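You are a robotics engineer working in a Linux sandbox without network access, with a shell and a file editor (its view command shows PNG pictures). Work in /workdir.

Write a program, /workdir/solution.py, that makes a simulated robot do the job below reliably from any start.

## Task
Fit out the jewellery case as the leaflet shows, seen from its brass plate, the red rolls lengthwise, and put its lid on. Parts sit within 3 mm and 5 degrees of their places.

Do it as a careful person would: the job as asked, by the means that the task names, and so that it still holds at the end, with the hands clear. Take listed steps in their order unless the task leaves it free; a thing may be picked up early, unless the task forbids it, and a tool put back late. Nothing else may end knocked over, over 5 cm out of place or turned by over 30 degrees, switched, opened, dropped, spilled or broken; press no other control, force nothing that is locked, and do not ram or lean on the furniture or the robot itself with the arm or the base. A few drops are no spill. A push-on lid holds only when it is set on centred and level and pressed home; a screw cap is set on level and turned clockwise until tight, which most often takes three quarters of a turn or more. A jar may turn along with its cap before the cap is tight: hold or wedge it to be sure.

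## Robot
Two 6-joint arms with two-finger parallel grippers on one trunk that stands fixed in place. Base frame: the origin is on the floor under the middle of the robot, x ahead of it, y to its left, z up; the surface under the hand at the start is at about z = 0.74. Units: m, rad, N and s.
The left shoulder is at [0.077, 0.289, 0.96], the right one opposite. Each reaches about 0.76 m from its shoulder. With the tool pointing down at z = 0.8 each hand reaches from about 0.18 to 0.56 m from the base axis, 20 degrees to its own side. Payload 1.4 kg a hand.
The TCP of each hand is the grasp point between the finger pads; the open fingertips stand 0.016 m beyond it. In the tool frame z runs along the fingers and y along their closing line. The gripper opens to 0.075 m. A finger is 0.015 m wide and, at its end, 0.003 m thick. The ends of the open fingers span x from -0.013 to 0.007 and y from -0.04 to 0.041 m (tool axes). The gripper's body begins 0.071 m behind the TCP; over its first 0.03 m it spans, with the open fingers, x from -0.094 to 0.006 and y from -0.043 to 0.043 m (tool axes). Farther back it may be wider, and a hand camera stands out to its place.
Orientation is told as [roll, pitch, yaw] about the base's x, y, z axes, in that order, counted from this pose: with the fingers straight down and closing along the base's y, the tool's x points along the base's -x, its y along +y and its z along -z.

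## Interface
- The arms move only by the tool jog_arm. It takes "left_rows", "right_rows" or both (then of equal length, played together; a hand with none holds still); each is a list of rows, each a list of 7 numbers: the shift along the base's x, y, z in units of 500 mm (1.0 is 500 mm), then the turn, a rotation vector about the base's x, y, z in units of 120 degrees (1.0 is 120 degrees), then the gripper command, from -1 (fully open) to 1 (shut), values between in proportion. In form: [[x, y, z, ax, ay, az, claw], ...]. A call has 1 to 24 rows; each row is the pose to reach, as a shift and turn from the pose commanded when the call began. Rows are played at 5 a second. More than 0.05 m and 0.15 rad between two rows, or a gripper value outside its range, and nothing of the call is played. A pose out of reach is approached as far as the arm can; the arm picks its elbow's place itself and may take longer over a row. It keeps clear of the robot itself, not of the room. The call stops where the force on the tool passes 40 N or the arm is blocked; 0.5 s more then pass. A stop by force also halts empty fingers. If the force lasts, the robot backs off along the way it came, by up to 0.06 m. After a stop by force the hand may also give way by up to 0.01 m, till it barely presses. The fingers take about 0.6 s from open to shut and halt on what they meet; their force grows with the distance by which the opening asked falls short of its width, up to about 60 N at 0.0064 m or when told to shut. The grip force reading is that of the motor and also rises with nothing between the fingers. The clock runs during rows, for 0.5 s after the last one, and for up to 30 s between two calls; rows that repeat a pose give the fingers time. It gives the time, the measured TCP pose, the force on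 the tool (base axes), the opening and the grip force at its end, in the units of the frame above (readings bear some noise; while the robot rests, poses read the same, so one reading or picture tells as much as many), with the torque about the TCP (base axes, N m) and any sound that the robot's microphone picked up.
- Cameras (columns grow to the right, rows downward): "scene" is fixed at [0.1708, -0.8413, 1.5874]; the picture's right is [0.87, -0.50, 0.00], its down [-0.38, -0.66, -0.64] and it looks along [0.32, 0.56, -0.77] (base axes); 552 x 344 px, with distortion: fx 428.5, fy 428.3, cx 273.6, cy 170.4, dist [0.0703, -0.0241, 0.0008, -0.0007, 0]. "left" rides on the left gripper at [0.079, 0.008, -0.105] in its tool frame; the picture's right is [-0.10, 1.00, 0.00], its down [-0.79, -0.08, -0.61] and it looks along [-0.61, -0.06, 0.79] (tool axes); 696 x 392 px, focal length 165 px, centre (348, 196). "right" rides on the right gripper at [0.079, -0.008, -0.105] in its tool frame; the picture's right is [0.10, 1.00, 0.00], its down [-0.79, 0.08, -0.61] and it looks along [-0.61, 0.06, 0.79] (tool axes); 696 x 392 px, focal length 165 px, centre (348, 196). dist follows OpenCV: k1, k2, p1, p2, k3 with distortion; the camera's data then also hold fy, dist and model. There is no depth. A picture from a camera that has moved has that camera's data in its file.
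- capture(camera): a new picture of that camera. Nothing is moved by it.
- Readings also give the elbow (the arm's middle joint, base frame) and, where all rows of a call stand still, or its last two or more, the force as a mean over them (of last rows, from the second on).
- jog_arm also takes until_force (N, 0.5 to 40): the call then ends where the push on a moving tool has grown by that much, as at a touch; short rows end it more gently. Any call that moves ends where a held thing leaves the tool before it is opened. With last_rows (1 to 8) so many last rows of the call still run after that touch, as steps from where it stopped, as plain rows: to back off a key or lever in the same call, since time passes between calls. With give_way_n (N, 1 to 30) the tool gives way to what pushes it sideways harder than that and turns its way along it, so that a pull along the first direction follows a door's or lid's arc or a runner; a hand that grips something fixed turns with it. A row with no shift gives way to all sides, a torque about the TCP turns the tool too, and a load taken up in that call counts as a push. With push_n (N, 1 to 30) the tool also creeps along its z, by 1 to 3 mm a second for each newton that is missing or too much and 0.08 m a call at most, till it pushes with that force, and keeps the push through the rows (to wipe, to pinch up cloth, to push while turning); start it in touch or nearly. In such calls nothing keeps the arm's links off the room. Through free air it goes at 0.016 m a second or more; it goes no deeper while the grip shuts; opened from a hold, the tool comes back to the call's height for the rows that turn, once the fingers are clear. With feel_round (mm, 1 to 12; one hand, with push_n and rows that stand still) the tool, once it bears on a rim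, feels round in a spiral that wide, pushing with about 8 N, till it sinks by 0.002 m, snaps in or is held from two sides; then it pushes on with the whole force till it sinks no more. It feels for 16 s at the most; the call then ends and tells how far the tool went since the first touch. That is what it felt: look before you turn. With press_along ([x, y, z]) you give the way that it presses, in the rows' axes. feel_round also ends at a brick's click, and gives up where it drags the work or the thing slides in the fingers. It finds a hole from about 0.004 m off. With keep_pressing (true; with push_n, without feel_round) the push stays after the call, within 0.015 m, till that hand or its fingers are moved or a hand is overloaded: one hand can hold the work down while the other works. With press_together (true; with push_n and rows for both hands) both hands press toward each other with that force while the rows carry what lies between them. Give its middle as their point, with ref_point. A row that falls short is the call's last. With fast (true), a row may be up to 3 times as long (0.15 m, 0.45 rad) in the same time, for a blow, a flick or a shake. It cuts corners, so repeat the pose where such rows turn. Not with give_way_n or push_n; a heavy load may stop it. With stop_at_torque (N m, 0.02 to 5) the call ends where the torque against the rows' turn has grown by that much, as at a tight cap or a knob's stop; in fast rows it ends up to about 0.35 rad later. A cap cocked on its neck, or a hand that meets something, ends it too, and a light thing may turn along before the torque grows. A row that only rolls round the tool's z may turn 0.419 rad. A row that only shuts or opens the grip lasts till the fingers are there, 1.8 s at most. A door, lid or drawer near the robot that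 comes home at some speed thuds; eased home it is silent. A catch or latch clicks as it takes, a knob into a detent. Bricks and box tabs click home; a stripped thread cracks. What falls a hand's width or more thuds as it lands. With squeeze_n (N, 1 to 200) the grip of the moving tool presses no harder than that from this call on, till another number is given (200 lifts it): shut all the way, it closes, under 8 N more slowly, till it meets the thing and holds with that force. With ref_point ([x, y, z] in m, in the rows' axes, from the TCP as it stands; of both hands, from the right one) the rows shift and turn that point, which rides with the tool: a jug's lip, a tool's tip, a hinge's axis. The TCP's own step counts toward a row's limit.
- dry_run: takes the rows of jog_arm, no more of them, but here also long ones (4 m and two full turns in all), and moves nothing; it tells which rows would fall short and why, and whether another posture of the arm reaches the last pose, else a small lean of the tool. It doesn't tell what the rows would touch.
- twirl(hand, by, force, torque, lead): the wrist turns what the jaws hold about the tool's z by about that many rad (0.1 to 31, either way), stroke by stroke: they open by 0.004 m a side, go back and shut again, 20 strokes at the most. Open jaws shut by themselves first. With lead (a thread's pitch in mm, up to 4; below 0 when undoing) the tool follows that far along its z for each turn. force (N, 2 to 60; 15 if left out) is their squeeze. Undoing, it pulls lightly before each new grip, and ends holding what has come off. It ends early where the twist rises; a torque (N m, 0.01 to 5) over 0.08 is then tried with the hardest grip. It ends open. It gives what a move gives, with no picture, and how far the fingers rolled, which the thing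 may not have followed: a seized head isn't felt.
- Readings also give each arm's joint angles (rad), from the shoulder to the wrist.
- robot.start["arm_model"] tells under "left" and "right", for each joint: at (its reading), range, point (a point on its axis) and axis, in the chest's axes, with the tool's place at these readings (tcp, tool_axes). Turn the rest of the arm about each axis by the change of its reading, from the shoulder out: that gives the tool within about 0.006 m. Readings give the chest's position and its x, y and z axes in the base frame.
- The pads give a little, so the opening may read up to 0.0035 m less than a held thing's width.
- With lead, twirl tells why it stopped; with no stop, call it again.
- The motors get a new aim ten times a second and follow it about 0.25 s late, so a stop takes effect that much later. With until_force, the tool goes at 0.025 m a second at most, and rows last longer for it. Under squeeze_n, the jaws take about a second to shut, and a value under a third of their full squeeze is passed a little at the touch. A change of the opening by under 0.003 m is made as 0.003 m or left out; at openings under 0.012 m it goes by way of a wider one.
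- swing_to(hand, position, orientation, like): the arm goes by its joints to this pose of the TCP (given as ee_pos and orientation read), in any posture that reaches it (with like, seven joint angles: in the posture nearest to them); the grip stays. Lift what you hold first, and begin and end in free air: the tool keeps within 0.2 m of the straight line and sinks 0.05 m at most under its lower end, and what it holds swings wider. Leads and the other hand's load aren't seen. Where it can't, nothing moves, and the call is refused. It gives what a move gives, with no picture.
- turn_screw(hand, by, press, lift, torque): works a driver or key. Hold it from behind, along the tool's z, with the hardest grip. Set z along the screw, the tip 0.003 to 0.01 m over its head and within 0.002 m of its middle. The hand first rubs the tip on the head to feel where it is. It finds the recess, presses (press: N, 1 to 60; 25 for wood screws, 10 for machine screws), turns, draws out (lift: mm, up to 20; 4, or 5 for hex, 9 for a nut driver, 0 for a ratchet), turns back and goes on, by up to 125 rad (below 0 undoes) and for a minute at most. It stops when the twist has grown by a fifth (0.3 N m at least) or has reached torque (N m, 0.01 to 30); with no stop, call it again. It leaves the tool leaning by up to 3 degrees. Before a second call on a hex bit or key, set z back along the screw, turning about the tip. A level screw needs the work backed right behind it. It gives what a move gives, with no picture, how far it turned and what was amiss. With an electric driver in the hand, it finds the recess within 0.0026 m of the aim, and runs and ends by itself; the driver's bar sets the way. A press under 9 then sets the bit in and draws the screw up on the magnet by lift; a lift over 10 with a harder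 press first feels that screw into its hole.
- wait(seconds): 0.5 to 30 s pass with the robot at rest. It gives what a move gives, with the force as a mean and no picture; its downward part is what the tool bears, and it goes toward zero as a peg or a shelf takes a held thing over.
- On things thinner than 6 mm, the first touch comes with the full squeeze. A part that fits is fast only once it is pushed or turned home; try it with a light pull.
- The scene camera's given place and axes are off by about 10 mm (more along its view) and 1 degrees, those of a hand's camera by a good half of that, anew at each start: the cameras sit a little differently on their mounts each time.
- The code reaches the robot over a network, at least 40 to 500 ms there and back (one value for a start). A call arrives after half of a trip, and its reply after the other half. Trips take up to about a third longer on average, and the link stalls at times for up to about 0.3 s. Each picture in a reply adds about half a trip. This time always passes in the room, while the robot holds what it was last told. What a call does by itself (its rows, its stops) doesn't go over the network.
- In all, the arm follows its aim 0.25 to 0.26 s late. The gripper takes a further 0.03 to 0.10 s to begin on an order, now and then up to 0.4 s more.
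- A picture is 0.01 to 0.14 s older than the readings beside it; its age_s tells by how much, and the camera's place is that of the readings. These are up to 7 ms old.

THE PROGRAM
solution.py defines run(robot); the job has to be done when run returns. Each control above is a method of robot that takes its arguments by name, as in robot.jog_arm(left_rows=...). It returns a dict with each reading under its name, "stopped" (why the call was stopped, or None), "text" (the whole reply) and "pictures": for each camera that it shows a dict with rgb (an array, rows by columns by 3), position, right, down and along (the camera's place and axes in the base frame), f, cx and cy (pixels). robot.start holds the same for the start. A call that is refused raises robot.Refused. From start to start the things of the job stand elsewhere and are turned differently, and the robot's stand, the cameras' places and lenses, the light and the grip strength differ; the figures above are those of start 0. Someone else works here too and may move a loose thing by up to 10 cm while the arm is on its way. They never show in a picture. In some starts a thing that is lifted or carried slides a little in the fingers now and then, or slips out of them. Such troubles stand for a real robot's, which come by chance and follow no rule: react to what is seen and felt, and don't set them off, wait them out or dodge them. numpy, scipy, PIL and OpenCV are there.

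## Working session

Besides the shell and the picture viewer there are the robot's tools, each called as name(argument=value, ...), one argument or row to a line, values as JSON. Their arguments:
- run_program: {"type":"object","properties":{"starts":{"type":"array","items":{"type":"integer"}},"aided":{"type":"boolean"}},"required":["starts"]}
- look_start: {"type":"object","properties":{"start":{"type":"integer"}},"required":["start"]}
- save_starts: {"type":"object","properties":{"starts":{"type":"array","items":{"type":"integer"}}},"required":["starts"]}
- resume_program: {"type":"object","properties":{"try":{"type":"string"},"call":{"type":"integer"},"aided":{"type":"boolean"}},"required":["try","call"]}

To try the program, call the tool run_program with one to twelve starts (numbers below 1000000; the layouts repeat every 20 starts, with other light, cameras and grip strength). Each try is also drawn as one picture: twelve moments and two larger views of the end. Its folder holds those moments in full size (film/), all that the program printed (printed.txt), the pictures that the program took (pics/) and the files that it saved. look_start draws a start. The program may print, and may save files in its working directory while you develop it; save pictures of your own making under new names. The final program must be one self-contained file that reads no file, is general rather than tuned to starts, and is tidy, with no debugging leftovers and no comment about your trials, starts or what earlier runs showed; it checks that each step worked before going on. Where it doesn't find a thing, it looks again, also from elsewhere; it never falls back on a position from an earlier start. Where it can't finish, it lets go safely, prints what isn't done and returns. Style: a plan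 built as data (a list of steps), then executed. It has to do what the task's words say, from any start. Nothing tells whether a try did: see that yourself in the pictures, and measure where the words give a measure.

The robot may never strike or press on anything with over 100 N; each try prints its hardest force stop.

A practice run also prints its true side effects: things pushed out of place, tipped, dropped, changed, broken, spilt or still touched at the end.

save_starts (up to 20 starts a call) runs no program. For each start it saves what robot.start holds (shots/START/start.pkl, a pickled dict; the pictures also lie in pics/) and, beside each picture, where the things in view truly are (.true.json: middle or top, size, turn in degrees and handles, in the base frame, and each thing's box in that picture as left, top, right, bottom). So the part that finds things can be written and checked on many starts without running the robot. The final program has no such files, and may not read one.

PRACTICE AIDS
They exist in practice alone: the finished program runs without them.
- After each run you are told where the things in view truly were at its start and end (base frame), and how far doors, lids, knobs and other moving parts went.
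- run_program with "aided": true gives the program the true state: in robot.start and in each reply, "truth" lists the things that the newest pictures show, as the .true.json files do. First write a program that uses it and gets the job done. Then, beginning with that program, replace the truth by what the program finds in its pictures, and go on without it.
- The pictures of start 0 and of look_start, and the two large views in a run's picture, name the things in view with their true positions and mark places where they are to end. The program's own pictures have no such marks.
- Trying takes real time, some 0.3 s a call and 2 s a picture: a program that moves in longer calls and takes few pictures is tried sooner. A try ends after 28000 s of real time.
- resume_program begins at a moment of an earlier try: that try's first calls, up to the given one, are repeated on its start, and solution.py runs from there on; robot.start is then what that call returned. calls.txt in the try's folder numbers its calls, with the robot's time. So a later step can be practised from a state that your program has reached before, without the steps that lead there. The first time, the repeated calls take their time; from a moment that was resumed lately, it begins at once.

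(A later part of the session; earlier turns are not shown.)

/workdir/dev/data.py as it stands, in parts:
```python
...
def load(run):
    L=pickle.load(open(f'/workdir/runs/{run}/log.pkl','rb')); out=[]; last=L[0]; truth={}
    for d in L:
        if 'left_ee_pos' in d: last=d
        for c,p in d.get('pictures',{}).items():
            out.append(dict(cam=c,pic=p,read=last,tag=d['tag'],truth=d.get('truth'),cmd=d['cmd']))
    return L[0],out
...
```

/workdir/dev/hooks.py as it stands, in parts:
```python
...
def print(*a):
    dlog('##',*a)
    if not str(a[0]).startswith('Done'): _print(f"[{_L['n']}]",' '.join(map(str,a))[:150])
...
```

```bash
cd /workdir; ls runs; grep -n "" runs/009_start14/dev.txt | sed -n 30,260p | cut -c1-170
```

```text
002_start16
003_start9
004_start3
004_start9
005_start0
005_start12
005_start13
005_start14
005_start15
005_start17
005_start18
005_start19
005_start2
005_start3
005_start4
005_start7
006_start5
006_start8
007_start5
007_start8
008_start14
008_start9
009_start14
009_start9
30:28 follow<move<look_from r [385.4 -203.0 883.1 | 4.5 -4.8 76.6] F [-2  0  0] w 75.2
31:29 look look_from<calibrate<survey 
32:mount 1.0 [-2.1 2.6 -8.5 | 0.2 0.1 -0.1]
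33:mount 1.0 [-2.1 2.5 -0.6 | 0.2 0.1 -0.1]
34:mount 1.0 [-2.1 2.6 -16.5 | 0.2 0.1 -0.1]
35:## Done: find the case and its parts
36:left [ -9.1   8.5 -13.5  69.6  16.3  -6.3] [0.9 0.1 -0.2 | 0.1 -0.2 0.0]
37:right [ 7.8 -5.6  7.5 14.9 -1.4 22.6] [0.5 -0.1 -1.9 | 0.1 -0.4 0.1]
38:case [386.8 -215.7 739.4 | 0.4 -0.2 89.1]
39:lid [419.2 -495.5 744.8 | -0.3 0.0 6.3]
40:rack [506.9 6.8 739.9 | -0.1 0.3 -61.9]
41:red pad [384.8 -10.3 737.8 | -0.2 0.2 87.7]
42:red pad [254.6 -178.6 735.9 | 0.6 -0.8 167.0]
43:green cushion [382.5 195.6 736.0 | 0.1 0.3 61.8]
44:blue pad [543.0 -332.3 736.6 | 0.3 0.0 76.0]
45:blue pad [265.9 -53.4 737.2 | -0.0 -0.2 36.0]
46:short divider [471.7 -12.0 745.0 | -0.1 0.3 -61.9]
47:short divider [506.9 6.8 744.9 | -0.1 0.3 -61.9]
48:long divider [542.2 25.6 744.8 | -0.1 0.3 -61.9]
49:brass [(1, 0.0, 11), (1, 0.0, 13), (1, 0.0, 18), (1, 0.0, 14), (1, 0.0, 11), (1, 0.0, 101), (1, 0.0, 21)]
50:## Done: find the brass plate
51:===== long divider cpu 39
52:plan left cost 1.5 lean [  0. -17.] head 0 part [542.2 25.6 744.8 | -0.1 0.3 -61.9] spot [274.6 114.5 740.0 | 0.0 0.0 -67.5]
53:30 follow<move<park r [241.3 -520.0 958.2 | -0.3 -0.2 -33.7] F [ 0  0 -1] w 75.2
54:32 follow<move<approach l tip [-73.   -1.4  64. ] F [-2  1  0] w 75.2
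55:33 look approach<run<fit_part TRUE centre [ 242.4 -151.6   -1.3] yaw 29 tilt 0
56:     fit rack 0.98/184 d [1.9 2.0 -0.1 | -0.2 -0.2 -0.1]
57:     fit long divider 0.97/97 d [0.1 0.0 -0.2 | -0.0 -0.0 0.0]
58:34 follow<move<take l tip [-72.4  -2.2  33. ] F [1 0 0] w 29.6
59:35 shake_to<take<run l tip [-72.6  -2.7  33.3] F [-2  1  0] w 29.6
60:36 follow<move<take l tip [-71.4  -0.5  11.1] F [ 1 -1  0] w 29.6
61:37 grip<take<run l tip [-70.8  -0.5  11.6] F [ 1  0 -1] w 4.0
62:38 follow<move<take l off [244.6 -151.9 46.7 | -0.2 0.9 -151.0] F [-1 -1 -2] w 4.0
63:39 look take<run<fit_part TRUE centre [ 242.3 -148.6   47.7] yaw 29 tilt 0
64:     fit long divider 0.00/0 d [0.0 0.0 0.0 | 0.0 0.0 0.0]
65:     fit long divider 0.00/0 d [0.0 0.0 0.0 | 0.0 0.0 0.0]
66:40 follow<move<carry l off [331.8 123.6 26.8 | 1.0 1.0 -156.4] F [-1 -1 -2] w 4.0
67:41 look set_down<run<fit_part TRUE centre [330.7 127.6  28.7] yaw 24 tilt 1
68:     fit long divider 0.00/0 d [0.0 0.0 0.0 | 0.0 0.0 0.0]
69:     fit long divider 0.00/0 d [0.0 0.0 0.0 | 0.0 0.0 0.0]
70:42 follow<move<set_down l off [331.5 124.0 -10.9 | 0.9 1.2 -156.7] F [-4  0 12] w 4.0
71:43 grip<let_go<set_down l off [330.8 123.1 -11.8 | 0.8 1.1 -156.6] F [ 1 -1 -1] w 16.0
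72:44 follow<move<let_go l tip [-68.8   1.4  71.3] F [ 1  0 -1] w 16.0
73:plan right cost 0.2 lean [  0. -10.] head 180 part [268.0 117.7 740.0 | 0.0 0.0 -67.6] spot False
74:45 follow<move<park l [241.1 518.9 958.0 | -0.0 -0.2 33.9] F [-1 -1 -1] w 16.0
75:47 follow<move<approach r tip [15.  -2.8 62.2] F [-2 -2  0] w 75.2
76:48 look approach<run<fit_part TRUE centre [330.7 128.6  -6.3] yaw 23 tilt 0
77:     fit long divider 0.87/87 d [-3.5 0.1 7.2 | 0.0 0.7 -0.2]
78:49 follow<move<take r tip [14.1 -1.6 32.2] F [0 2 0] w 29.6
79:50 shake_to<take<run r tip [14.7 -1.4 32.2] F [-1 -2  0] w 29.6
80:51 follow<move<take r tip [14.9 -1.3 10.5] F [0 0 2] w 29.6
81:52 follow<take<run r tip [13.4  0.3 10.8] F [ 1 -1  0] w 29.6
82:53 grip<take<run r tip [13.6  0.1 10.4] F [-1  0 -1] w 4.0
83:54 follow<move<take r off [334.2 125.2 50.7 | 0.0 0.4 -157.0] F [2 3 0] w 4.0
84:55 look take<run<fit_part TRUE centre [329.7 128.6  44.7] yaw 24 tilt 0
85:     fit long divider 0.93/27 d [0.7 0.0 -0.2 | -0.0 0.4 0.2]
86:     fit long divider 0.97/28 d [-0.1 0.1 0.4 | -0.0 1.6 0.1]
87:56 follow<move<carry r off [-0.3 -2.1 56.5 | -0.4 1.2 -0.4] F [-2  0 -1] w 4.0
88:57 look look_at_case<insert<run TRUE centre [ 1.  -1.  56.7] yaw 0 tilt 2
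89:     fit long divider 0.83/25 d [-0.1 -0.3 -0.3 | 0.1 0.2 0.2] off [-0.1 -2.1 56.1 | -0.4 1.3 -0.2]
90:     fit long divider 0.85/28 d [-1.9 0.0 1.6 | 0.1 3.3 -0.1] off [-1.9 -1.7 58.1 | -0.4 4.4 -0.5]
91:     fit case 0.94/294 d [0.9 0.8 0.7 | 0.2 -0.2 -0.1]
92:58 follow<move<insert r off [-0.0 -3.7 36.4 | -0.8 1.3 -0.1] F [1 1 0] w 4.0
93:59 shake_to<aim<insert r off [-0.4 -0.7 36.4 | -0.2 1.4 -0.2] F [-2 -1  0] w 4.0
94:60 look look_at_case<insert<run TRUE centre [ 0.  -1.  37.7] yaw 0 tilt 2
95:     fit long divider 0.87/26 d [-0.1 -0.1 -0.3 | 0.0 0.1 0.1] off [-0.3 -1.0 36.0 | -0.3 1.5 -0.1]
96:     fit long divider 0.85/28 d [-0.5 -0.1 -3.6 | 0.1 -0.3 -0.0] off [-0.7 -1.0 32.7 | -0.3 1.1 -0.2]
97:     fit case 0.93/283 d [-0.2 0.2 -0.1 | 0.1 -0.0 -0.1]
98:61 follow<insert<run r off [-0.9 1.3 32.4 | -0.0 1.6 -0.1] F [0 0 1] w 4.0
99:62 shake_to<aim<insert r off [-1.0 -0.3 32.4 | -0.2 1.5 -0.1] F [-2  0  0] w 4.0
100:63 follow<insert<run r off [-0.2 -1.5 24.6 | -0.9 1.2 -0.1] F [-2  0  3] w 4.0
101:64 wriggle<insert<run r off [0.3 0.6 25.3 | -0.5 1.1 -0.1] F [0 0 0] w 4.0
102:65 wriggle<insert<run r off [1.3 -0.8 17.7 | -1.2 0.7 -0.0] F [-4 -1  9] w 4.0
103:66 wriggle<insert<run r off [0.7 -1.1 8.8 | -0.6 0.5 -0.0] F [ 0 -2 14] w 4.0
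104:67 look insert<run<fit_part TRUE centre [ 1.   0.  12.7] yaw 0 tilt 8
105:68 grip<let_go<insert r off [2.4 -6.6 -0.1 | -1.8 0.2 0.1] F [-1  1 -2] w 16.0
106:69 follow<move<let_go r tip [14.4 -4.5 36.1] F [1 0 0] w 16.0
107:70 grip<insert<run r tip [14.1 -4.6 35.7] F [0 0 0] w 75.2
108:71 look insert<run<fit_part TRUE centre [ 0.  -1.   0.7] yaw 0 tilt 0
109:     fit case 0.90/271 d [-0.1 0.4 -0.3 | -0.0 -0.1 -0.1]
110:     fit long divider 1.00/99 d [0.0 -0.1 1.0 | 0.5 -0.4 0.0] off [0.0 -0.1 1.0 | 0.5 -0.4 0.0]
111:## Done: fit the long divider
112:===== short divider cpu 41
113:plan right cost 3.2 lean [0. 0.] head 0 part [474.3 -12.7 745.1 | -0.4 0.2 -62.0] spot False
114:73 follow<move<approach r tip [21.1 -2.7 63.3] F [-2 -1  0] w 75.2
115:74 look approach<run<fit_part TRUE centre [ -81.  -232.6   -1.3] yaw -61 tilt 0
116:     fit rack 1.00/132 d [-0.1 -1.4 3.7 | 0.3 0.5 -0.4]
117:     fit short divider 1.00/66 d [-0.1 -0.0 -0.4 | 0.0 0.1 0.0]
118:75 follow<move<take r tip [19.6 -2.3 32.6] F [2 0 0] w 29.6
119:76 shake_to<take<run r tip [19.2 -2.2 32.8] F [-1  0  0] w 29.6
120:77 follow<move<take r tip [20.8 -0.6 11.2] F [0 0 0] w 29.6
121:78 grip<take<run r tip [20.1 -0.3 11.5] F [0 0 1] w 4.0
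122:79 follow<move<take r off [-81.7 -233.7 50.8 | -0.1 -0.8 119.0] F [-1  0 -1] w 4.0
123:80 look take<run<fit_part TRUE centre [ -79.  -231.5   48.7] yaw -61 tilt 1
124:     fit short divider 0.94/33 d [0.2 -0.1 -0.1 | 0.0 -0.1 -0.1]
125:     fit short divider 0.94/33 d [1.0 -0.1 0.4 | 0.0 -2.4 -0.2]
126:81 follow<move<carry r off [-2.8 0.1 57.2 | -0.2 -1.4 0.0] F [-2  1 -1] w 4.0
127:82 look look_at_case<insert<run TRUE centre [-3.   0.5 56.7] yaw 1 tilt 1
128:     fit short divider 1.00/35 d [-0.0 -0.0 -0.2 | -0.0 -0.1 0.2] off [-2.9 0.1 56.9 | -0.2 -1.5 0.2]
129:     fit short divider 0.97/34 d [0.1 0.0 -1.9 | -0.0 -0.5 0.1] off [-2.7 0.2 55.2 | -0.2 -2.0 0.1]
130:     fit case 0.92/299 d [-0.9 0.7 0.9 | 0.1 0.5 -0.1]
131:83 follow<move<insert r off [-2.2 0.6 37.5 | 0.1 -1.4 0.2] F [0 0 1] w 4.0
132:84 shake_to<aim<insert r off [0.2 0.3 37.0 | -0.2 -1.9 0.1] F [0 0 0] w 4.0
133:85 look look_at_case<insert<run TRUE centre [-1.  -0.4 37.7] yaw 0 tilt 1
134:     fit short divider 1.00/35 d [0.1 0.1 -0.2 | -0.0 -0.2 0.1] off [0.2 0.3 36.7 | -0.2 -2.1 0.2]
135:     fit short divider 1.00/35 d [0.9 0.1 -1.3 | -0.0 -2.7 -0.0] off [1.1 0.4 35.6 | -0.2 -4.6 0.1]
136:     fit case 0.92/294 d [0.8 -0.2 0.1 | -0.2 0.0 0.1]
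137:86 follow<insert<run r off [0.3 -0.2 31.1 | -0.2 -1.6 0.1] F [-3  0  0] w 4.0
138:87 shake_to<aim<insert r off [1.0 0.4 30.9 | -0.2 -1.8 0.2] F [-1  0  0] w 4.0
139:88 shake_to<aim<insert r off [1.0 0.3 30.9 | -0.3 -1.8 0.1] F [0 0 0] w 4.0
140:89 follow<insert<run r off [-0.4 -0.1 22.9 | -0.5 -1.1 0.0] F [0 0 2] w 4.0
141:90 wriggle<insert<run r off [-0.3 -0.5 23.4 | -0.4 -1.2 -0.1] F [1 0 0] w 4.0
142:91 wriggle<insert<run r off [-0.6 -0.1 22.4 | -0.5 -0.7 0.0] F [-2  0 11] w 4.0
143:92 wriggle<insert<run r off [-0.3 -1.2 21.6 | -0.5 -0.5 -0.2] F [-5 -1 16] w 4.0
144:93 look insert<run<fit_part TRUE centre [-1.  -0.4 24.7] yaw 0 tilt 1
145:94 grip<let_go<insert r off [-7.3 -0.9 11.7 | -0.6 1.0 0.0] F [ 0  0 -2] w 16.0
146:95 follow<move<let_go r tip [13.8 -0.  44.8] F [2 0 0] w 16.0
147:96 grip<insert<run r tip [13.8  0.1 44.6] F [ 1 -1  1] w 75.2
148:97 look insert<run<fit_part TRUE centre [-2.  -0.4 16.7] yaw 0 tilt 8
149:     fit case 0.88/275 d [0.8 0.5 0.0 | 0.2 0.1 0.1]
150:     fit short divider 0.95/63 d [-1.2 -0.1 2.5 | 0.3 -3.5 -0.1] off [-1.2 -0.1 2.5 | 0.3 -3.5 -0.1]
151:## Done: fit the left short divider
152:===== short divider cpu 41
153:plan left cost 4.6 lean [  0. -17.] head 0 part [508.4 5.5 748.4 | 0.1 0.5 -62.4] spot [244.6 144.5 740.0 | -0.0 -0.0 -90.0]
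154:98 follow<move<park r [238.6 -518.4 958.2 | -0.1 0.3 -34.9] F [-2  2 -1] w 75.2
155:100 follow<move<approach l tip [-24.4  -0.8  63.4] F [-2  2  0] w 75.2
156:101 look approach<run<fit_part TRUE centre [-114.4 -191.5   -1.3] yaw -61 tilt 0
157:     fit rack 1.00/66 d [-0.5 -2.2 -0.9 | 0.0 0.2 0.1]
158:     fit short divider 1.00/66 d [0.1 -0.0 -0.2 | 0.0 0.0 -0.0]
159:102 follow<move<take l tip [-23.8   0.4  35.6] F [-6  2  0] w 29.6
160:103 shake_to<take<run l tip [-23.9   1.   36.3] F [ 1 -1  0] w 29.6
161:104 follow<move<take l tip [-23.    0.7  12.4] F [-2  2  1] w 29.6
162:105 grip<take<run l tip [-23.1   0.6  12.7] F [0 0 0] w 4.0
163:106 follow<move<take l off [-116.7 -193.3 50.4 | -0.9 0.5 118.8] F [-1  1 -1] w 4.0
164:107 look take<run<fit_part TRUE centre [-114.3 -193.5   46.7] yaw -61 tilt 1
165:     fit short divider 1.00/9 d [-0.3 0.2 -0.2 | -0.0 -0.1 -0.2]
166:     fit short divider 1.00/9 d [-1.3 0.2 0.5 | -0.0 0.1 -0.3]
167:108 follow<move<carry l off [150.1 -329.9 26.9 | -0.9 0.6 91.3] F [0 0 0] w 4.0
168:109 look set_down<run<fit_part TRUE centre [ 156.6 -328.1   26.7] yaw -88 tilt 0
169:     fit short divider 0.89/8 d [-0.1 -0.1 -0.1 | 0.0 -0.1 -0.1]
170:     fit short divider 0.89/8 d [-0.6 -0.1 0.4 | 0.0 -0.0 -0.2]
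171:110 follow<move<set_down l off [154.4 -332.3 -8.0 | -1.9 0.1 91.1] F [-3  2 15] w 4.0
172:111 grip<let_go<set_down l off [153.8 -331.7 -10.7 | -2.0 -0.0 91.1] F [ 1 -1 -1] w 16.0
173:112 follow<move<let_go l tip [-21.1   2.1  73.8] F [0 0 0] w 16.0
174:plan right cost 0.4 lean [  0. -17.] head 180 part [236.3 150.1 740.0 | 0.0 0.0 -89.9] spot False
175:114 follow<move<park l [240.1 518.6 958.2 | -0.2 -0.1 33.8] F [-1 -1 -1] w 16.0
176:116 follow<move<approach r tip [-20.9  -0.5  62.2] F [ 0 -1  1] w 75.2
177:117 look approach<run<fit_part TRUE centre [ 160.7 -331.    -6.3] yaw -89 tilt 0
178:     fit short divider 0.89/59 d [-4.0 -1.7 0.7 | 0.0 -0.1 0.2]
179:118 follow<move<take r tip [-22.    0.5  34.2] F [0 0 1] w 30.4
180:119 shake_to<take<run r tip [-22.5   0.4  34.4] F [-1 -3  0] w 30.4
181:120 follow<move<take r tip [-20.9  -1.1  13.3] F [-1 -2  3] w 30.4
182:121 follow<take<run r tip [-21.2  -1.   13.4] F [-1 -2  2] w 30.4
183:122 grip<take<run r tip [-21.8  -1.2  13.6] F [-1 -2  0] w 4.0
184:123 follow<move<take r off [156.3 -335.1 41.8 | 0.5 -0.2 91.2] F [0 2 0] w 4.0
185:124 look take<run<fit_part TRUE centre [ 161.7 -330.9   43.7] yaw -88 tilt 1
186:     fit short divider 0.74/23 d [-0.3 -0.4 0.5 | 0.0 -0.3 0.2]
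187:     fit short divider 0.83/24 d [6.9 0.5 8.5 | -0.1 -6.2 0.7]
188:125 follow<move<carry r off [1.0 -1.1 56.7 | -0.0 1.7 -0.1] F [-1  0 -1] w 4.0
189:126 look look_at_case<insert<run TRUE centre [-0.9 -2.4 58.7] yaw 0 tilt 9
190:     fit short divider 0.70/21 d [-1.0 -0.4 -1.1 | 0.1 0.7 -0.1] off [-0.0 -1.3 55.5 | 0.0 2.4 -0.2]
191:     fit short divider 0.84/26 d [-6.1 -0.5 -3.9 | 0.2 5.3 -0.5] off [-5.2 -1.4 52.9 | 0.1 7.0 -0.5]
192:     fit case 0.92/220 d [-1.9 -1.6 -1.2 | -0.3 -0.2 -0.2]
193:127 follow<move<insert r off [-0.0 -1.8 37.5 | -0.3 1.7 0.1] F [-1  0  0] w 4.0
194:128 shake_to<aim<insert r off [-0.1 -1.1 37.3 | 0.1 1.8 0.0] F [-1  0  0] w 4.0
195:129 look look_at_case<insert<run TRUE centre [ 1.  -0.3 41.7] yaw 0 tilt 4
196:     fit short divider 0.90/28 d [-0.1 -0.1 -0.1 | 0.0 0.2 0.1] off [-0.3 -1.2 36.9 | 0.1 1.9 0.1]
197:     fit short divider 0.90/28 d [-1.2 -0.1 0.0 | -0.0 1.6 -0.0] off [-1.3 -1.2 37.1 | 0.1 3.3 -0.0]
198:     fit case 0.88/247 d [0.7 -0.3 0.3 | -0.2 0.0 0.1]
199:130 follow<insert<run r off [0.8 -0.7 31.2 | 0.3 1.3 0.1] F [0 0 0] w 4.0
200:131 shake_to<aim<insert r off [-0.1 -0.4 31.2 | 0.5 1.6 0.1] F [-1  0  0] w 4.0
201:132 shake_to<aim<insert r off [-0.8 -0.6 31.3 | 0.5 1.7 -0.0] F [-2  0  0] w 4.0
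202:133 shake_to<aim<insert r off [-0.9 -0.4 31.4 | 0.6 1.7 -0.0] F [-1  0 -1] w 4.0
203:134 follow<insert<run r off [1.9 0.8 22.4 | 1.0 0.7 -0.0] F [-2 -2  2] w 4.0
204:135 wriggle<insert<run r off [1.8 0.3 22.8 | 0.9 0.8 0.1] F [1 0 2] w 4.0
205:136 wriggle<insert<run r off [1.4 0.3 17.3 | 1.0 0.5 0.1] F [-4 -3 10] w 4.0
206:137 wriggle<insert<run r off [0.7 1.5 16.5 | 0.8 0.4 0.0] F [-7  0 19] w 4.0
207:138 look insert<run<fit_part TRUE centre [ 1.   1.7 24.7] yaw 0 tilt 1
208:139 grip<let_go<insert r off [4.7 2.5 7.3 | 1.0 -0.5 0.1] F [ 0  0 -1] w 16.0
209:140 follow<move<let_go r tip [-19.9   2.1  38.9] F [-1  0 -1] w 16.0
210:141 grip<insert<run r tip [-19.7   1.7  38.7] F [0 0 1] w 75.2
211:142 look insert<run<fit_part TRUE centre [0.  0.6 0.7] yaw 0 tilt 0
212:     fit case 0.91/282 d [0.8 0.3 -0.4 | 0.2 0.1 0.1]
213:     fit short divider 0.98/60 d [-0.0 0.1 -0.1 | -0.2 0.0 -0.3] off [-0.0 0.1 -0.1 | -0.2 0.0 -0.3]
214:## Done: fit the right short divider
215:===== green cushion cpu 42
216:plan right cost 2.0 lean [  0. -30.] head 0 part [382.5 195.6 736.0 | 0.1 0.3 61.8] spot False
217:143 follow<move<approach r tip [ 3.   0.8 72.8] F [ 0  1 -1] w 75.2
218:144 look approach<run<fit_part TRUE centre [402.7 -14.6  -6.3] yaw -28 tilt 0
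219:     fit green cushion 0.96/86 d [1.1 -3.6 8.7 | 0.5 -0.8 -1.0]
220:145 follow<move<take r tip [ 0.8  2.1 38. ] F [ 0 -1  0] w 75.2
221:146 shake_to<take<run r tip [ 0.5  1.5 37.4] F [-3 -3  0] w 75.2
222:147 follow<move<take r tip [ 1.5  1.1 17.4] F [-1 -1  1] w 75.2
223:148 follow<take<run r tip [ 3.5  0.7 18.7] F [2 2 0] w 75.2
224:149 grip<take<run r tip [ 3.9  0.7 18.6] F [-2 -2  0] w 52.0
225:150 follow<move<take r off [409.0 -22.0 45.5 | 0.3 -0.3 -28.1] F [ 0 -1 -1] w 52.0
226:151 look take<run<fit_part TRUE centre [403.7 -14.5  41.7] yaw -27 tilt 0
227:     fit green cushion 1.00/66 d [-0.6 0.3 3.3 | 0.5 -0.4 -0.1]
228:     fit green cushion 1.00/65 d [-1.2 0.2 3.7 | 0.5 -0.5 -0.1]
229:152 follow<move<carry r off [-1.9 -0.8 62.0 | 4.5 5.2 -0.2] F [ 1  1 -1] w 52.0
230:153 look look_at_case<insert<run TRUE centre [-2.9 -2.7 63.7] yaw 1 tilt 7
231:     fit green cushion 0.89/57 d [-0.5 -0.0 0.6 | -0.4 0.8 0.2] off [-2.4 -0.9 62.4 | 4.2 6.0 0.1]
232:     fit green cushion 0.89/58 d [-0.8 -0.1 0.8 | -0.4 1.0 0.2] off [-2.7 -1.0 62.5 | 4.2 6.2 0.1]
233:     fit case 0.85/141 d [-0.0 0.5 -0.0 | 0.1 -0.5 -0.1]
234:154 follow<move<insert r off [-1.8 5.1 39.1 | 5.5 5.0 0.2] F [-2  0  0] w 52.0
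235:155 shake_to<aim<insert r off [-1.0 2.1 38.8 | 4.8 5.1 0.3] F [0 0 0] w 52.0
236:156 look look_at_case<insert<run TRUE centre [-3.   0.3 39.7] yaw 1 tilt 7
237:     fit green cushion 0.77/50 d [0.5 -0.0 -0.4 | 0.3 0.1 -0.3] off [-0.7 1.9 38.1 | 5.2 5.2 0.0]
238:     fit green cushion 0.76/50 d [0.8 -0.1 -0.6 | 0.5 -0.2 -0.6] off [-0.4 1.9 37.9 | 5.3 5.0 -0.4]
239:     fit case 0.79/129 d [0.7 -0.0 0.3 | 0.4 -0.1 0.2]
240:     fit case 0.77/127 d [0.3 7.3 -0.2 | 0.7 -0.7 9.0]
241:157 follow<insert<run r off [-1.2 2.9 35.7 | 5.0 5.2 -0.2] F [-1  0  1] w 52.0
242:158 shake_to<aim<insert r off [-2.9 1.8 35.5 | 4.7 5.6 -0.0] F [1 0 0] w 52.0
243:159 shake_to<aim<insert r off [-1.7 1.1 35.5 | 4.6 5.4 -0.1] F [ 0  1 -1] w 52.0
244:160 shake_to<aim<insert r off [-2.6 2.1 35.7 | 4.8 5.5 -0.0] F [1 0 0] w 52.0
245:161 follow<insert<run r off [-2.2 5.3 23.7 | 6.2 5.4 -0.0] F [0 0 2] w 52.0
246:162 wriggle<insert<run r off [4.1 -1.8 24.2 | 4.7 3.9 0.0] F [1 0 0] w 52.0
247:163 wriggle<insert<run r off [3.3 -0.3 16.2 | 5.6 4.0 -0.1] F [-4 -2  8] w 52.0
248:164 wriggle<insert<run r off [3.3 -1.5 14.5 | -0.4 -0.9 -0.3] F [2 0 6] w 52.0
249:165 look insert<run<fit_part TRUE centre [-0.   0.4 16.7] yaw 1 tilt 2
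250:166 grip<let_go<insert r off [4.1 -4.7 15.1 | -1.1 -1.1 -0.3] F [0 1 1] w 60.0
251:167 follow<move<let_go r tip [ 5.6 -1.7 55.1] F [-1  0 -1] w 60.0
252:168 grip<insert<run r tip [ 5.2 -1.5 54.9] F [ 0 -1 -1] w 75.2
253:169 look insert<run<fit_part TRUE centre [ 1.  -0.6  0.7] yaw 0 tilt 0
254:     fit case 0.90/180 d [0.5 -0.9 -0.6 | -0.3 0.2 -0.2]
255:     fit green cushion 0.91/49 d [-0.2 -0.6 -0.6 | -0.1 0.6 0.1] off [-0.2 -0.6 -0.6 | -0.1 0.6 0.1]
256:## Done: fit the green cushion, back middle
257:===== red pad cpu 43
258:plan right cost 0.1 lean [  0. -10.] head 180 part [254.6 -178.6 735.9 | 0.6 -0.8 167.0] spot False
259:170 follow<move<approach r tip [ 4.3  2.7 70.2] F [-2 -1  0] w 75.2
260:171 look approach<run<fit_part TRUE centre [148.6 135.6  -6.3] yaw 77 tilt 0
```

```bash
cd /workdir; ls runs/009_start14 runs/009_start14/film | head -40; python - <<'E'
import pickle,numpy as np
D=pickle.load(open('runs/009_start14/dev.pkl','rb'))
for n in sorted(D['views']):
    if n>=93:
        print(n,[(t['name'][:14],np.round(np.array(t['centre'])*1e3).tolist(),t.get('tilt')) for t in D['views'][n]['truth'] if 'short' in t['name']])
print(D['views'][97]['truth'][0])
E
grep -n "fit case" runs/009_start9/dev.txt | cut -c1-90 | head -40 | awk 'NR%2==0'; grep -c . runs/009_start9/dev.txt; grep -n "TEXT\|STOP" runs/009_start9/dev.txt | head
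```

```text
runs/009_start14:
calls.txt
dev.pkl
dev.txt
film
film.png
pics
printed.txt
solution.py

runs/009_start14/film:
00_0s.png
01_25s.png
02_47s.png
03_97s.png
04_118s.png
05_143s.png
06_170s.png
07_201s.png
08_241s.png
09_287s.png
10_337s.png
11_388s.png
93 [('short divider', [391.0, -249.0, 783.0], 1), ('short divider', [515.0, -2.0, 757.0], 0)]
97 [('short divider', [390.0, -249.0, 775.0], 8), ('short divider', [515.0, -2.0, 757.0], 0)]
101 [('short divider', [390.0, -249.0, 775.0], 8), ('short divider', [515.0, -2.0, 757.0], 0)]
107 [('short divider', [390.0, -249.0, 775.0], 8), ('short divider', [515.0, 0.0, 805.0], 1)]
109 [('short divider', [390.0, -249.0, 775.0], 8), ('short divider', [249.0, 144.0, 785.0], 0)]
117 [('short divider', [390.0, -249.0, 775.0], 8), ('short divider', [245.0, 147.0, 752.0], 0)]
124 [('short divider', [390.0, -249.0, 775.0], 8), ('short divider', [244.0, 147.0, 802.0], 1)]
126 [('short divider', [390.0, -249.0, 775.0], 8), ('short divider', [395.0, -187.0, 817.0], 9)]
129 [('short divider', [390.0, -249.0, 775.0], 8), ('short divider', [393.0, -189.0, 800.0], 4)]
138 [('short divider', [390.0, -249.0, 774.0], 9), ('short divider', [393.0, -191.0, 783.0], 1)]
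142 [('short divider', [391.0, -249.0, 774.0], 9), ('short divider', [394.0, -190.0, 759.0], 0)]
144 [('short divider', [391.0, -249.0, 774.0], 9), ('short divider', [394.0, -190.0, 759.0], 0)]
151 [('short divider', [391.0, -249.0, 774.0], 9), ('short divider', [394.0, -190.0, 759.0], 0)]
153 [('short divider', [391.0, -249.0, 774.0], 9), ('short divider', [394.0, -190.0, 759.0], 0)]
156 [('short divider', [391.0, -249.0, 774.0], 9), ('short divider', [394.0, -190.0, 759.0], 0)]
165 [('short divider', [393.0, -249.0, 759.0], 0), ('short divider', [394.0, -189.0, 759.0], 0)]
169 [('short divider', [393.0, -249.0, 759.0], 0), ('short divider', [394.0, -189.0, 759.0], 0)]
171 [('short divider', [393.0, -249.0, 759.0], 0), ('short divider', [394.0, -189.0, 759.0], 0)]
173 [('short divider', [393.0, -249.0, 759.0], 0), ('short divider', [394.0, -189.0, 759.0], 0)]
175 [('short divider', [393.0, -249.0, 759.0], 0), ('short divider', [394.0, -189.0, 759.0], 0)]
177 [('short divider', [393.0, -249.0, 759.0], 0), ('short divider', [394.0, -189.0, 759.0], 0)]
179 [('short divider', [393.0, -249.0, 759.0], 0), ('short divider', [394.0, -189.0, 759.0], 0)]
181 [('short divider', [393.0, -249.0, 759.0], 0), ('short divider', [394.0, -189.0, 759.0], 0)]
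183 [('short divider', [393.0, -249.0, 759.0], 0), ('short divider', [394.0, -189.0, 759.0], 0)]
{'name': 'walnut jewellery case', 'centre': [0.393, -0.219, 0.755], 'size': [0.198, 0.14, 0.031], 'yaw': 88.0, 'tilt': 0, 'foot_top_z': [0.74, 0.771]}
99:     fit case 0.97/292 d [-1.6 -0.4 -0.0 | 0.1 -0.1 0.2]
155:     fit case 0.82/278 d [1.0 1.4 0.2 | -0.1 0.2 -0.0]
180:     fit case 0.85/287 d [-1.3 -1.0 0.0 | -0.1 0.0 0.1]
230:     fit case 0.77/246 d [-0.6 0.2 0.1 | -0.0 0.1 0.0]
249:     fit case 0.89/299 d [0.7 -0.3 0.1 | -0.1 -0.0 -0.2]
279:     fit case 0.86/197 d [0.2 0.0 0.1 | 0.0 -0.1 -0.0]
315:     fit case 0.75/111 d [-0.2 -0.5 0.1 | -0.4 -0.2 0.1]
331:     fit case 0.79/149 d [1.6 0.9 -0.3 | -0.0 0.3 -0.4]
352:     fit case 0.88/147 d [-0.2 -0.1 -0.6 | 0.6 0.1 0.0]
369:     fit case 0.79/156 d [-1.0 -0.6 0.7 | -0.3 -0.1 0.2]
391:     fit case 0.87/135 d [-1.4 -0.6 -1.6 | -0.6 0.4 -0.0]
409:     fit case 0.86/159 d [-0.3 0.0 -0.1 | 0.3 0.1 0.1]
435:     fit case 0.79/95 d [-0.7 -1.9 0.6 | -0.4 0.1 0.1]
466:     fit case 0.00/0 d [0.0 0.0 0.0 | 0.0 0.0 0.0]
496:     fit case 0.00/0 d [0.0 0.0 0.0 | 0.0 0.0 0.0]
499
```

```bash
cd /workdir; sed -n 440,499p runs/009_start9/dev.txt | cut -c1-150
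```

```text
293 wriggle<insert<run r off [3.0 -0.2 18.9 | -0.4 -0.6 -0.4] F [3 2 8] w 51.9
294 look insert<run<fit_part TRUE centre [ 3.   4.4 24.7] yaw -1 tilt 2
295 grip<let_go<insert r off [3.2 1.4 16.4 | -0.4 -0.6 -0.4] F [-2  0  0] w 60.0
296 follow<move<let_go r tip [ 1.6  6.4 55.6] F [ 0 -1 -1] w 60.0
297 grip<insert<run r tip [ 1.5  6.7 55.3] F [3 1 0] w 75.0
298 look insert<run<fit_part TRUE centre [ 3.9  2.3 14.7] yaw -5 tilt 26
     fit case 0.80/99 d [-2.2 1.5 -0.6 | 0.3 -0.1 -0.0]
     fit blue pad 0.63/41 d [1.1 2.4 7.3 | -5.2 -0.5 0.1] off [1.1 2.4 7.3 | -5.2 -0.5 0.1]
## Done: fit the blue pad, front right
===== lid cpu 44
plan right cost 0.2 lean [  0. -10.] head 270 part [486.2 -390.9 742.6 | 0.4 -0.1 84.2] spot False
299 follow<move<approach r tip [-1.4  1.2 80.8] F [-2  1  0] w 75.0
300 look approach<run<fit_part TRUE centre [227.2  35.2 -21.4] yaw -8 tilt 0
     fit lid 0.95/190 d [-1.4 -2.9 0.8 | -0.2 0.2 0.2]
301 follow<move<take r tip [ 0.2  0.1 53.7] F [1 0 0] w 54.9
302 shake_to<take<run r tip [-0.9  0.1 53.9] F [0 0 0] w 54.9
303 follow<move<take r tip [-0.4 -1.6 26.8] F [-1  0  1] w 54.9
304 grip<take<run r tip [-0.2 -1.7 27. ] F [-1  0  0] w 18.9
305 follow<move<take r off [227.0 31.3 28.8 | 0.7 0.6 172.8] F [ 2  0 -3] w 18.9
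306 look take<run<fit_part TRUE centre [225.9  30.2  23.6] yaw -8 tilt 1
     fit lid 0.80/151 d [-0.3 -0.2 0.1 | -0.1 0.2 0.3]
     fit lid 0.79/151 d [-0.3 -0.2 0.1 | -0.1 0.2 0.3]
307 follow<move<carry r off [-8.3 9.8 42.3 | -1.0 -0.1 0.5] F [-4 -2 -3] w 18.9
308 look look_at_case<insert<run TRUE centre [-169.    31.8   38.6] yaw -7 tilt 0
     fit lid 0.85/160 d [-0.0 -0.0 -0.0 | 0.0 -0.1 -0.0] off [-8.2 9.3 42.2 | -1.0 -0.2 0.4]
     fit lid 0.84/158 d [-0.0 -0.0 0.0 | 0.0 -0.1 -0.0] off [-8.2 9.3 42.3 | -1.0 -0.2 0.4]
     fit case 0.00/0 d [0.0 0.0 0.0 | 0.0 0.0 0.0]
309 follow<move<insert r off [-9.5 10.8 24.3 | -0.2 -0.1 0.0] F [-1 -1 -1] w 18.9
310 shake_to<aim<insert r off [-10.4 10.1 24.2 | -0.4 -0.1 0.0] F [0 0 0] w 18.9
311 shake_to<aim<insert r off [-4.1 1.9 24.5 | -1.9 -1.7 0.1] F [ 1 -1 -1] w 18.9
312 shake_to<aim<insert r off [-4.9 1.9 24.3 | -1.8 -2.0 -0.3] F [ 0 -1 -1] w 18.9
313 shake_to<aim<insert r off [-4.2 1.9 24.0 | -1.7 -2.4 -0.1] F [-1 -1 -1] w 18.9
314 shake_to<aim<insert r off [-3.7 2.0 24.0 | -1.6 -2.7 -0.1] F [ 1 -1 -1] w 18.9
315 shake_to<aim<insert r off [-4.2 1.4 23.7 | -1.7 -2.8 -0.1] F [-1 -1  0] w 18.9
316 shake_to<aim<insert r off [-3.8 1.7 23.4 | -1.6 -3.2 -0.1] F [-2 -1  0] w 18.9
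317 look look_at_case<insert<run TRUE centre [-171.9   37.6   19.6] yaw -11 tilt 3
     fit lid 0.84/159 d [0.1 0.1 0.1 | 0.1 0.1 -0.0] off [-3.5 1.7 23.4 | -1.5 -3.1 -0.2]
     fit lid 0.83/158 d [0.2 0.1 0.1 | 0.1 0.1 -0.0] off [-3.4 1.7 23.4 | -1.5 -3.1 -0.2]
     fit case 0.25/3 d [-0.0 3.1 0.2 | -0.0 0.0 -1.1]
318 follow<insert<run r off [-3.7 2.4 17.6 | -0.9 -3.4 -0.2] F [-1 -1 -1] w 18.9
319 shake_to<aim<insert r off [-3.5 2.0 17.6 | -1.0 -3.7 -0.1] F [ 0 -2 -1] w 18.9
320 shake_to<aim<insert r off [-3.7 2.2 15.9 | -1.0 -3.9 -0.2] F [ 2  1 -1] w 18.9
321 shake_to<aim<insert r off [-3.2 2.3 15.7 | -0.9 -4.2 -0.1] F [ 0  0 -1] w 18.9
322 shake_to<aim<insert r off [-3.4 2.4 15.7 | -0.9 -4.3 -0.2] F [-1 -1 -1] w 18.9
323 shake_to<aim<insert r off [-3.4 2.6 15.4 | -0.9 -4.6 -0.2] F [0 0 0] w 18.9
324 shake_to<aim<insert r off [-3.3 2.6 15.1 | -0.8 -4.9 -0.2] F [ 0  0 -1] w 18.9
325 shake_to<aim<insert r off [-3.7 2.2 14.9 | -0.8 -5.2 -0.1] F [ 0 -1 -2] w 18.9
326 follow<insert<run r off [-2.5 2.1 9.7 | -0.5 -5.6 -0.1] F [ 0 -2  0] w 18.9
327 wriggle<insert<run r off [2.3 -3.1 10.6 | -1.4 -7.0 0.1] F [ 0 -1  0] w 18.9
328 wriggle<insert<run r off [2.6 -0.7 0.6 | -0.1 -8.3 -0.1] F [-2 -3  5] w 18.9
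329 wriggle<insert<run r off [-0.5 -2.4 3.9 | 0.2 -2.2 0.3] F [-5 -6  5] w 19.2
330 look insert<run<fit_part TRUE centre [-171.3   36.5    1.6] yaw -10 tilt 8
331 grip<let_go<insert r off [3.8 -2.9 4.1 | 0.3 -3.3 0.4] F [0 0 1] w 45.0
332 follow<move<let_go r tip [13.8 -7.5 64.9] F [1 0 0] w 45.0
333 grip<insert<run r tip [17.9 -8.4 64.8] F [3 1 0] w 75.0
334 look insert<run<fit_part TRUE centre [-172.7   34.8   -3.4] yaw -10 tilt 11
     fit case 0.00/0 d [0.0 0.0 0.0 | 0.0 0.0 0.0]
     fit lid 0.53/89 d [0.1 -3.9 4.8 | 0.8 -9.9 0.9] off [0.1 -3.9 4.8 | 0.8 -9.9 0.9]
## Done: fit the lid
cpu 45.296601937
```

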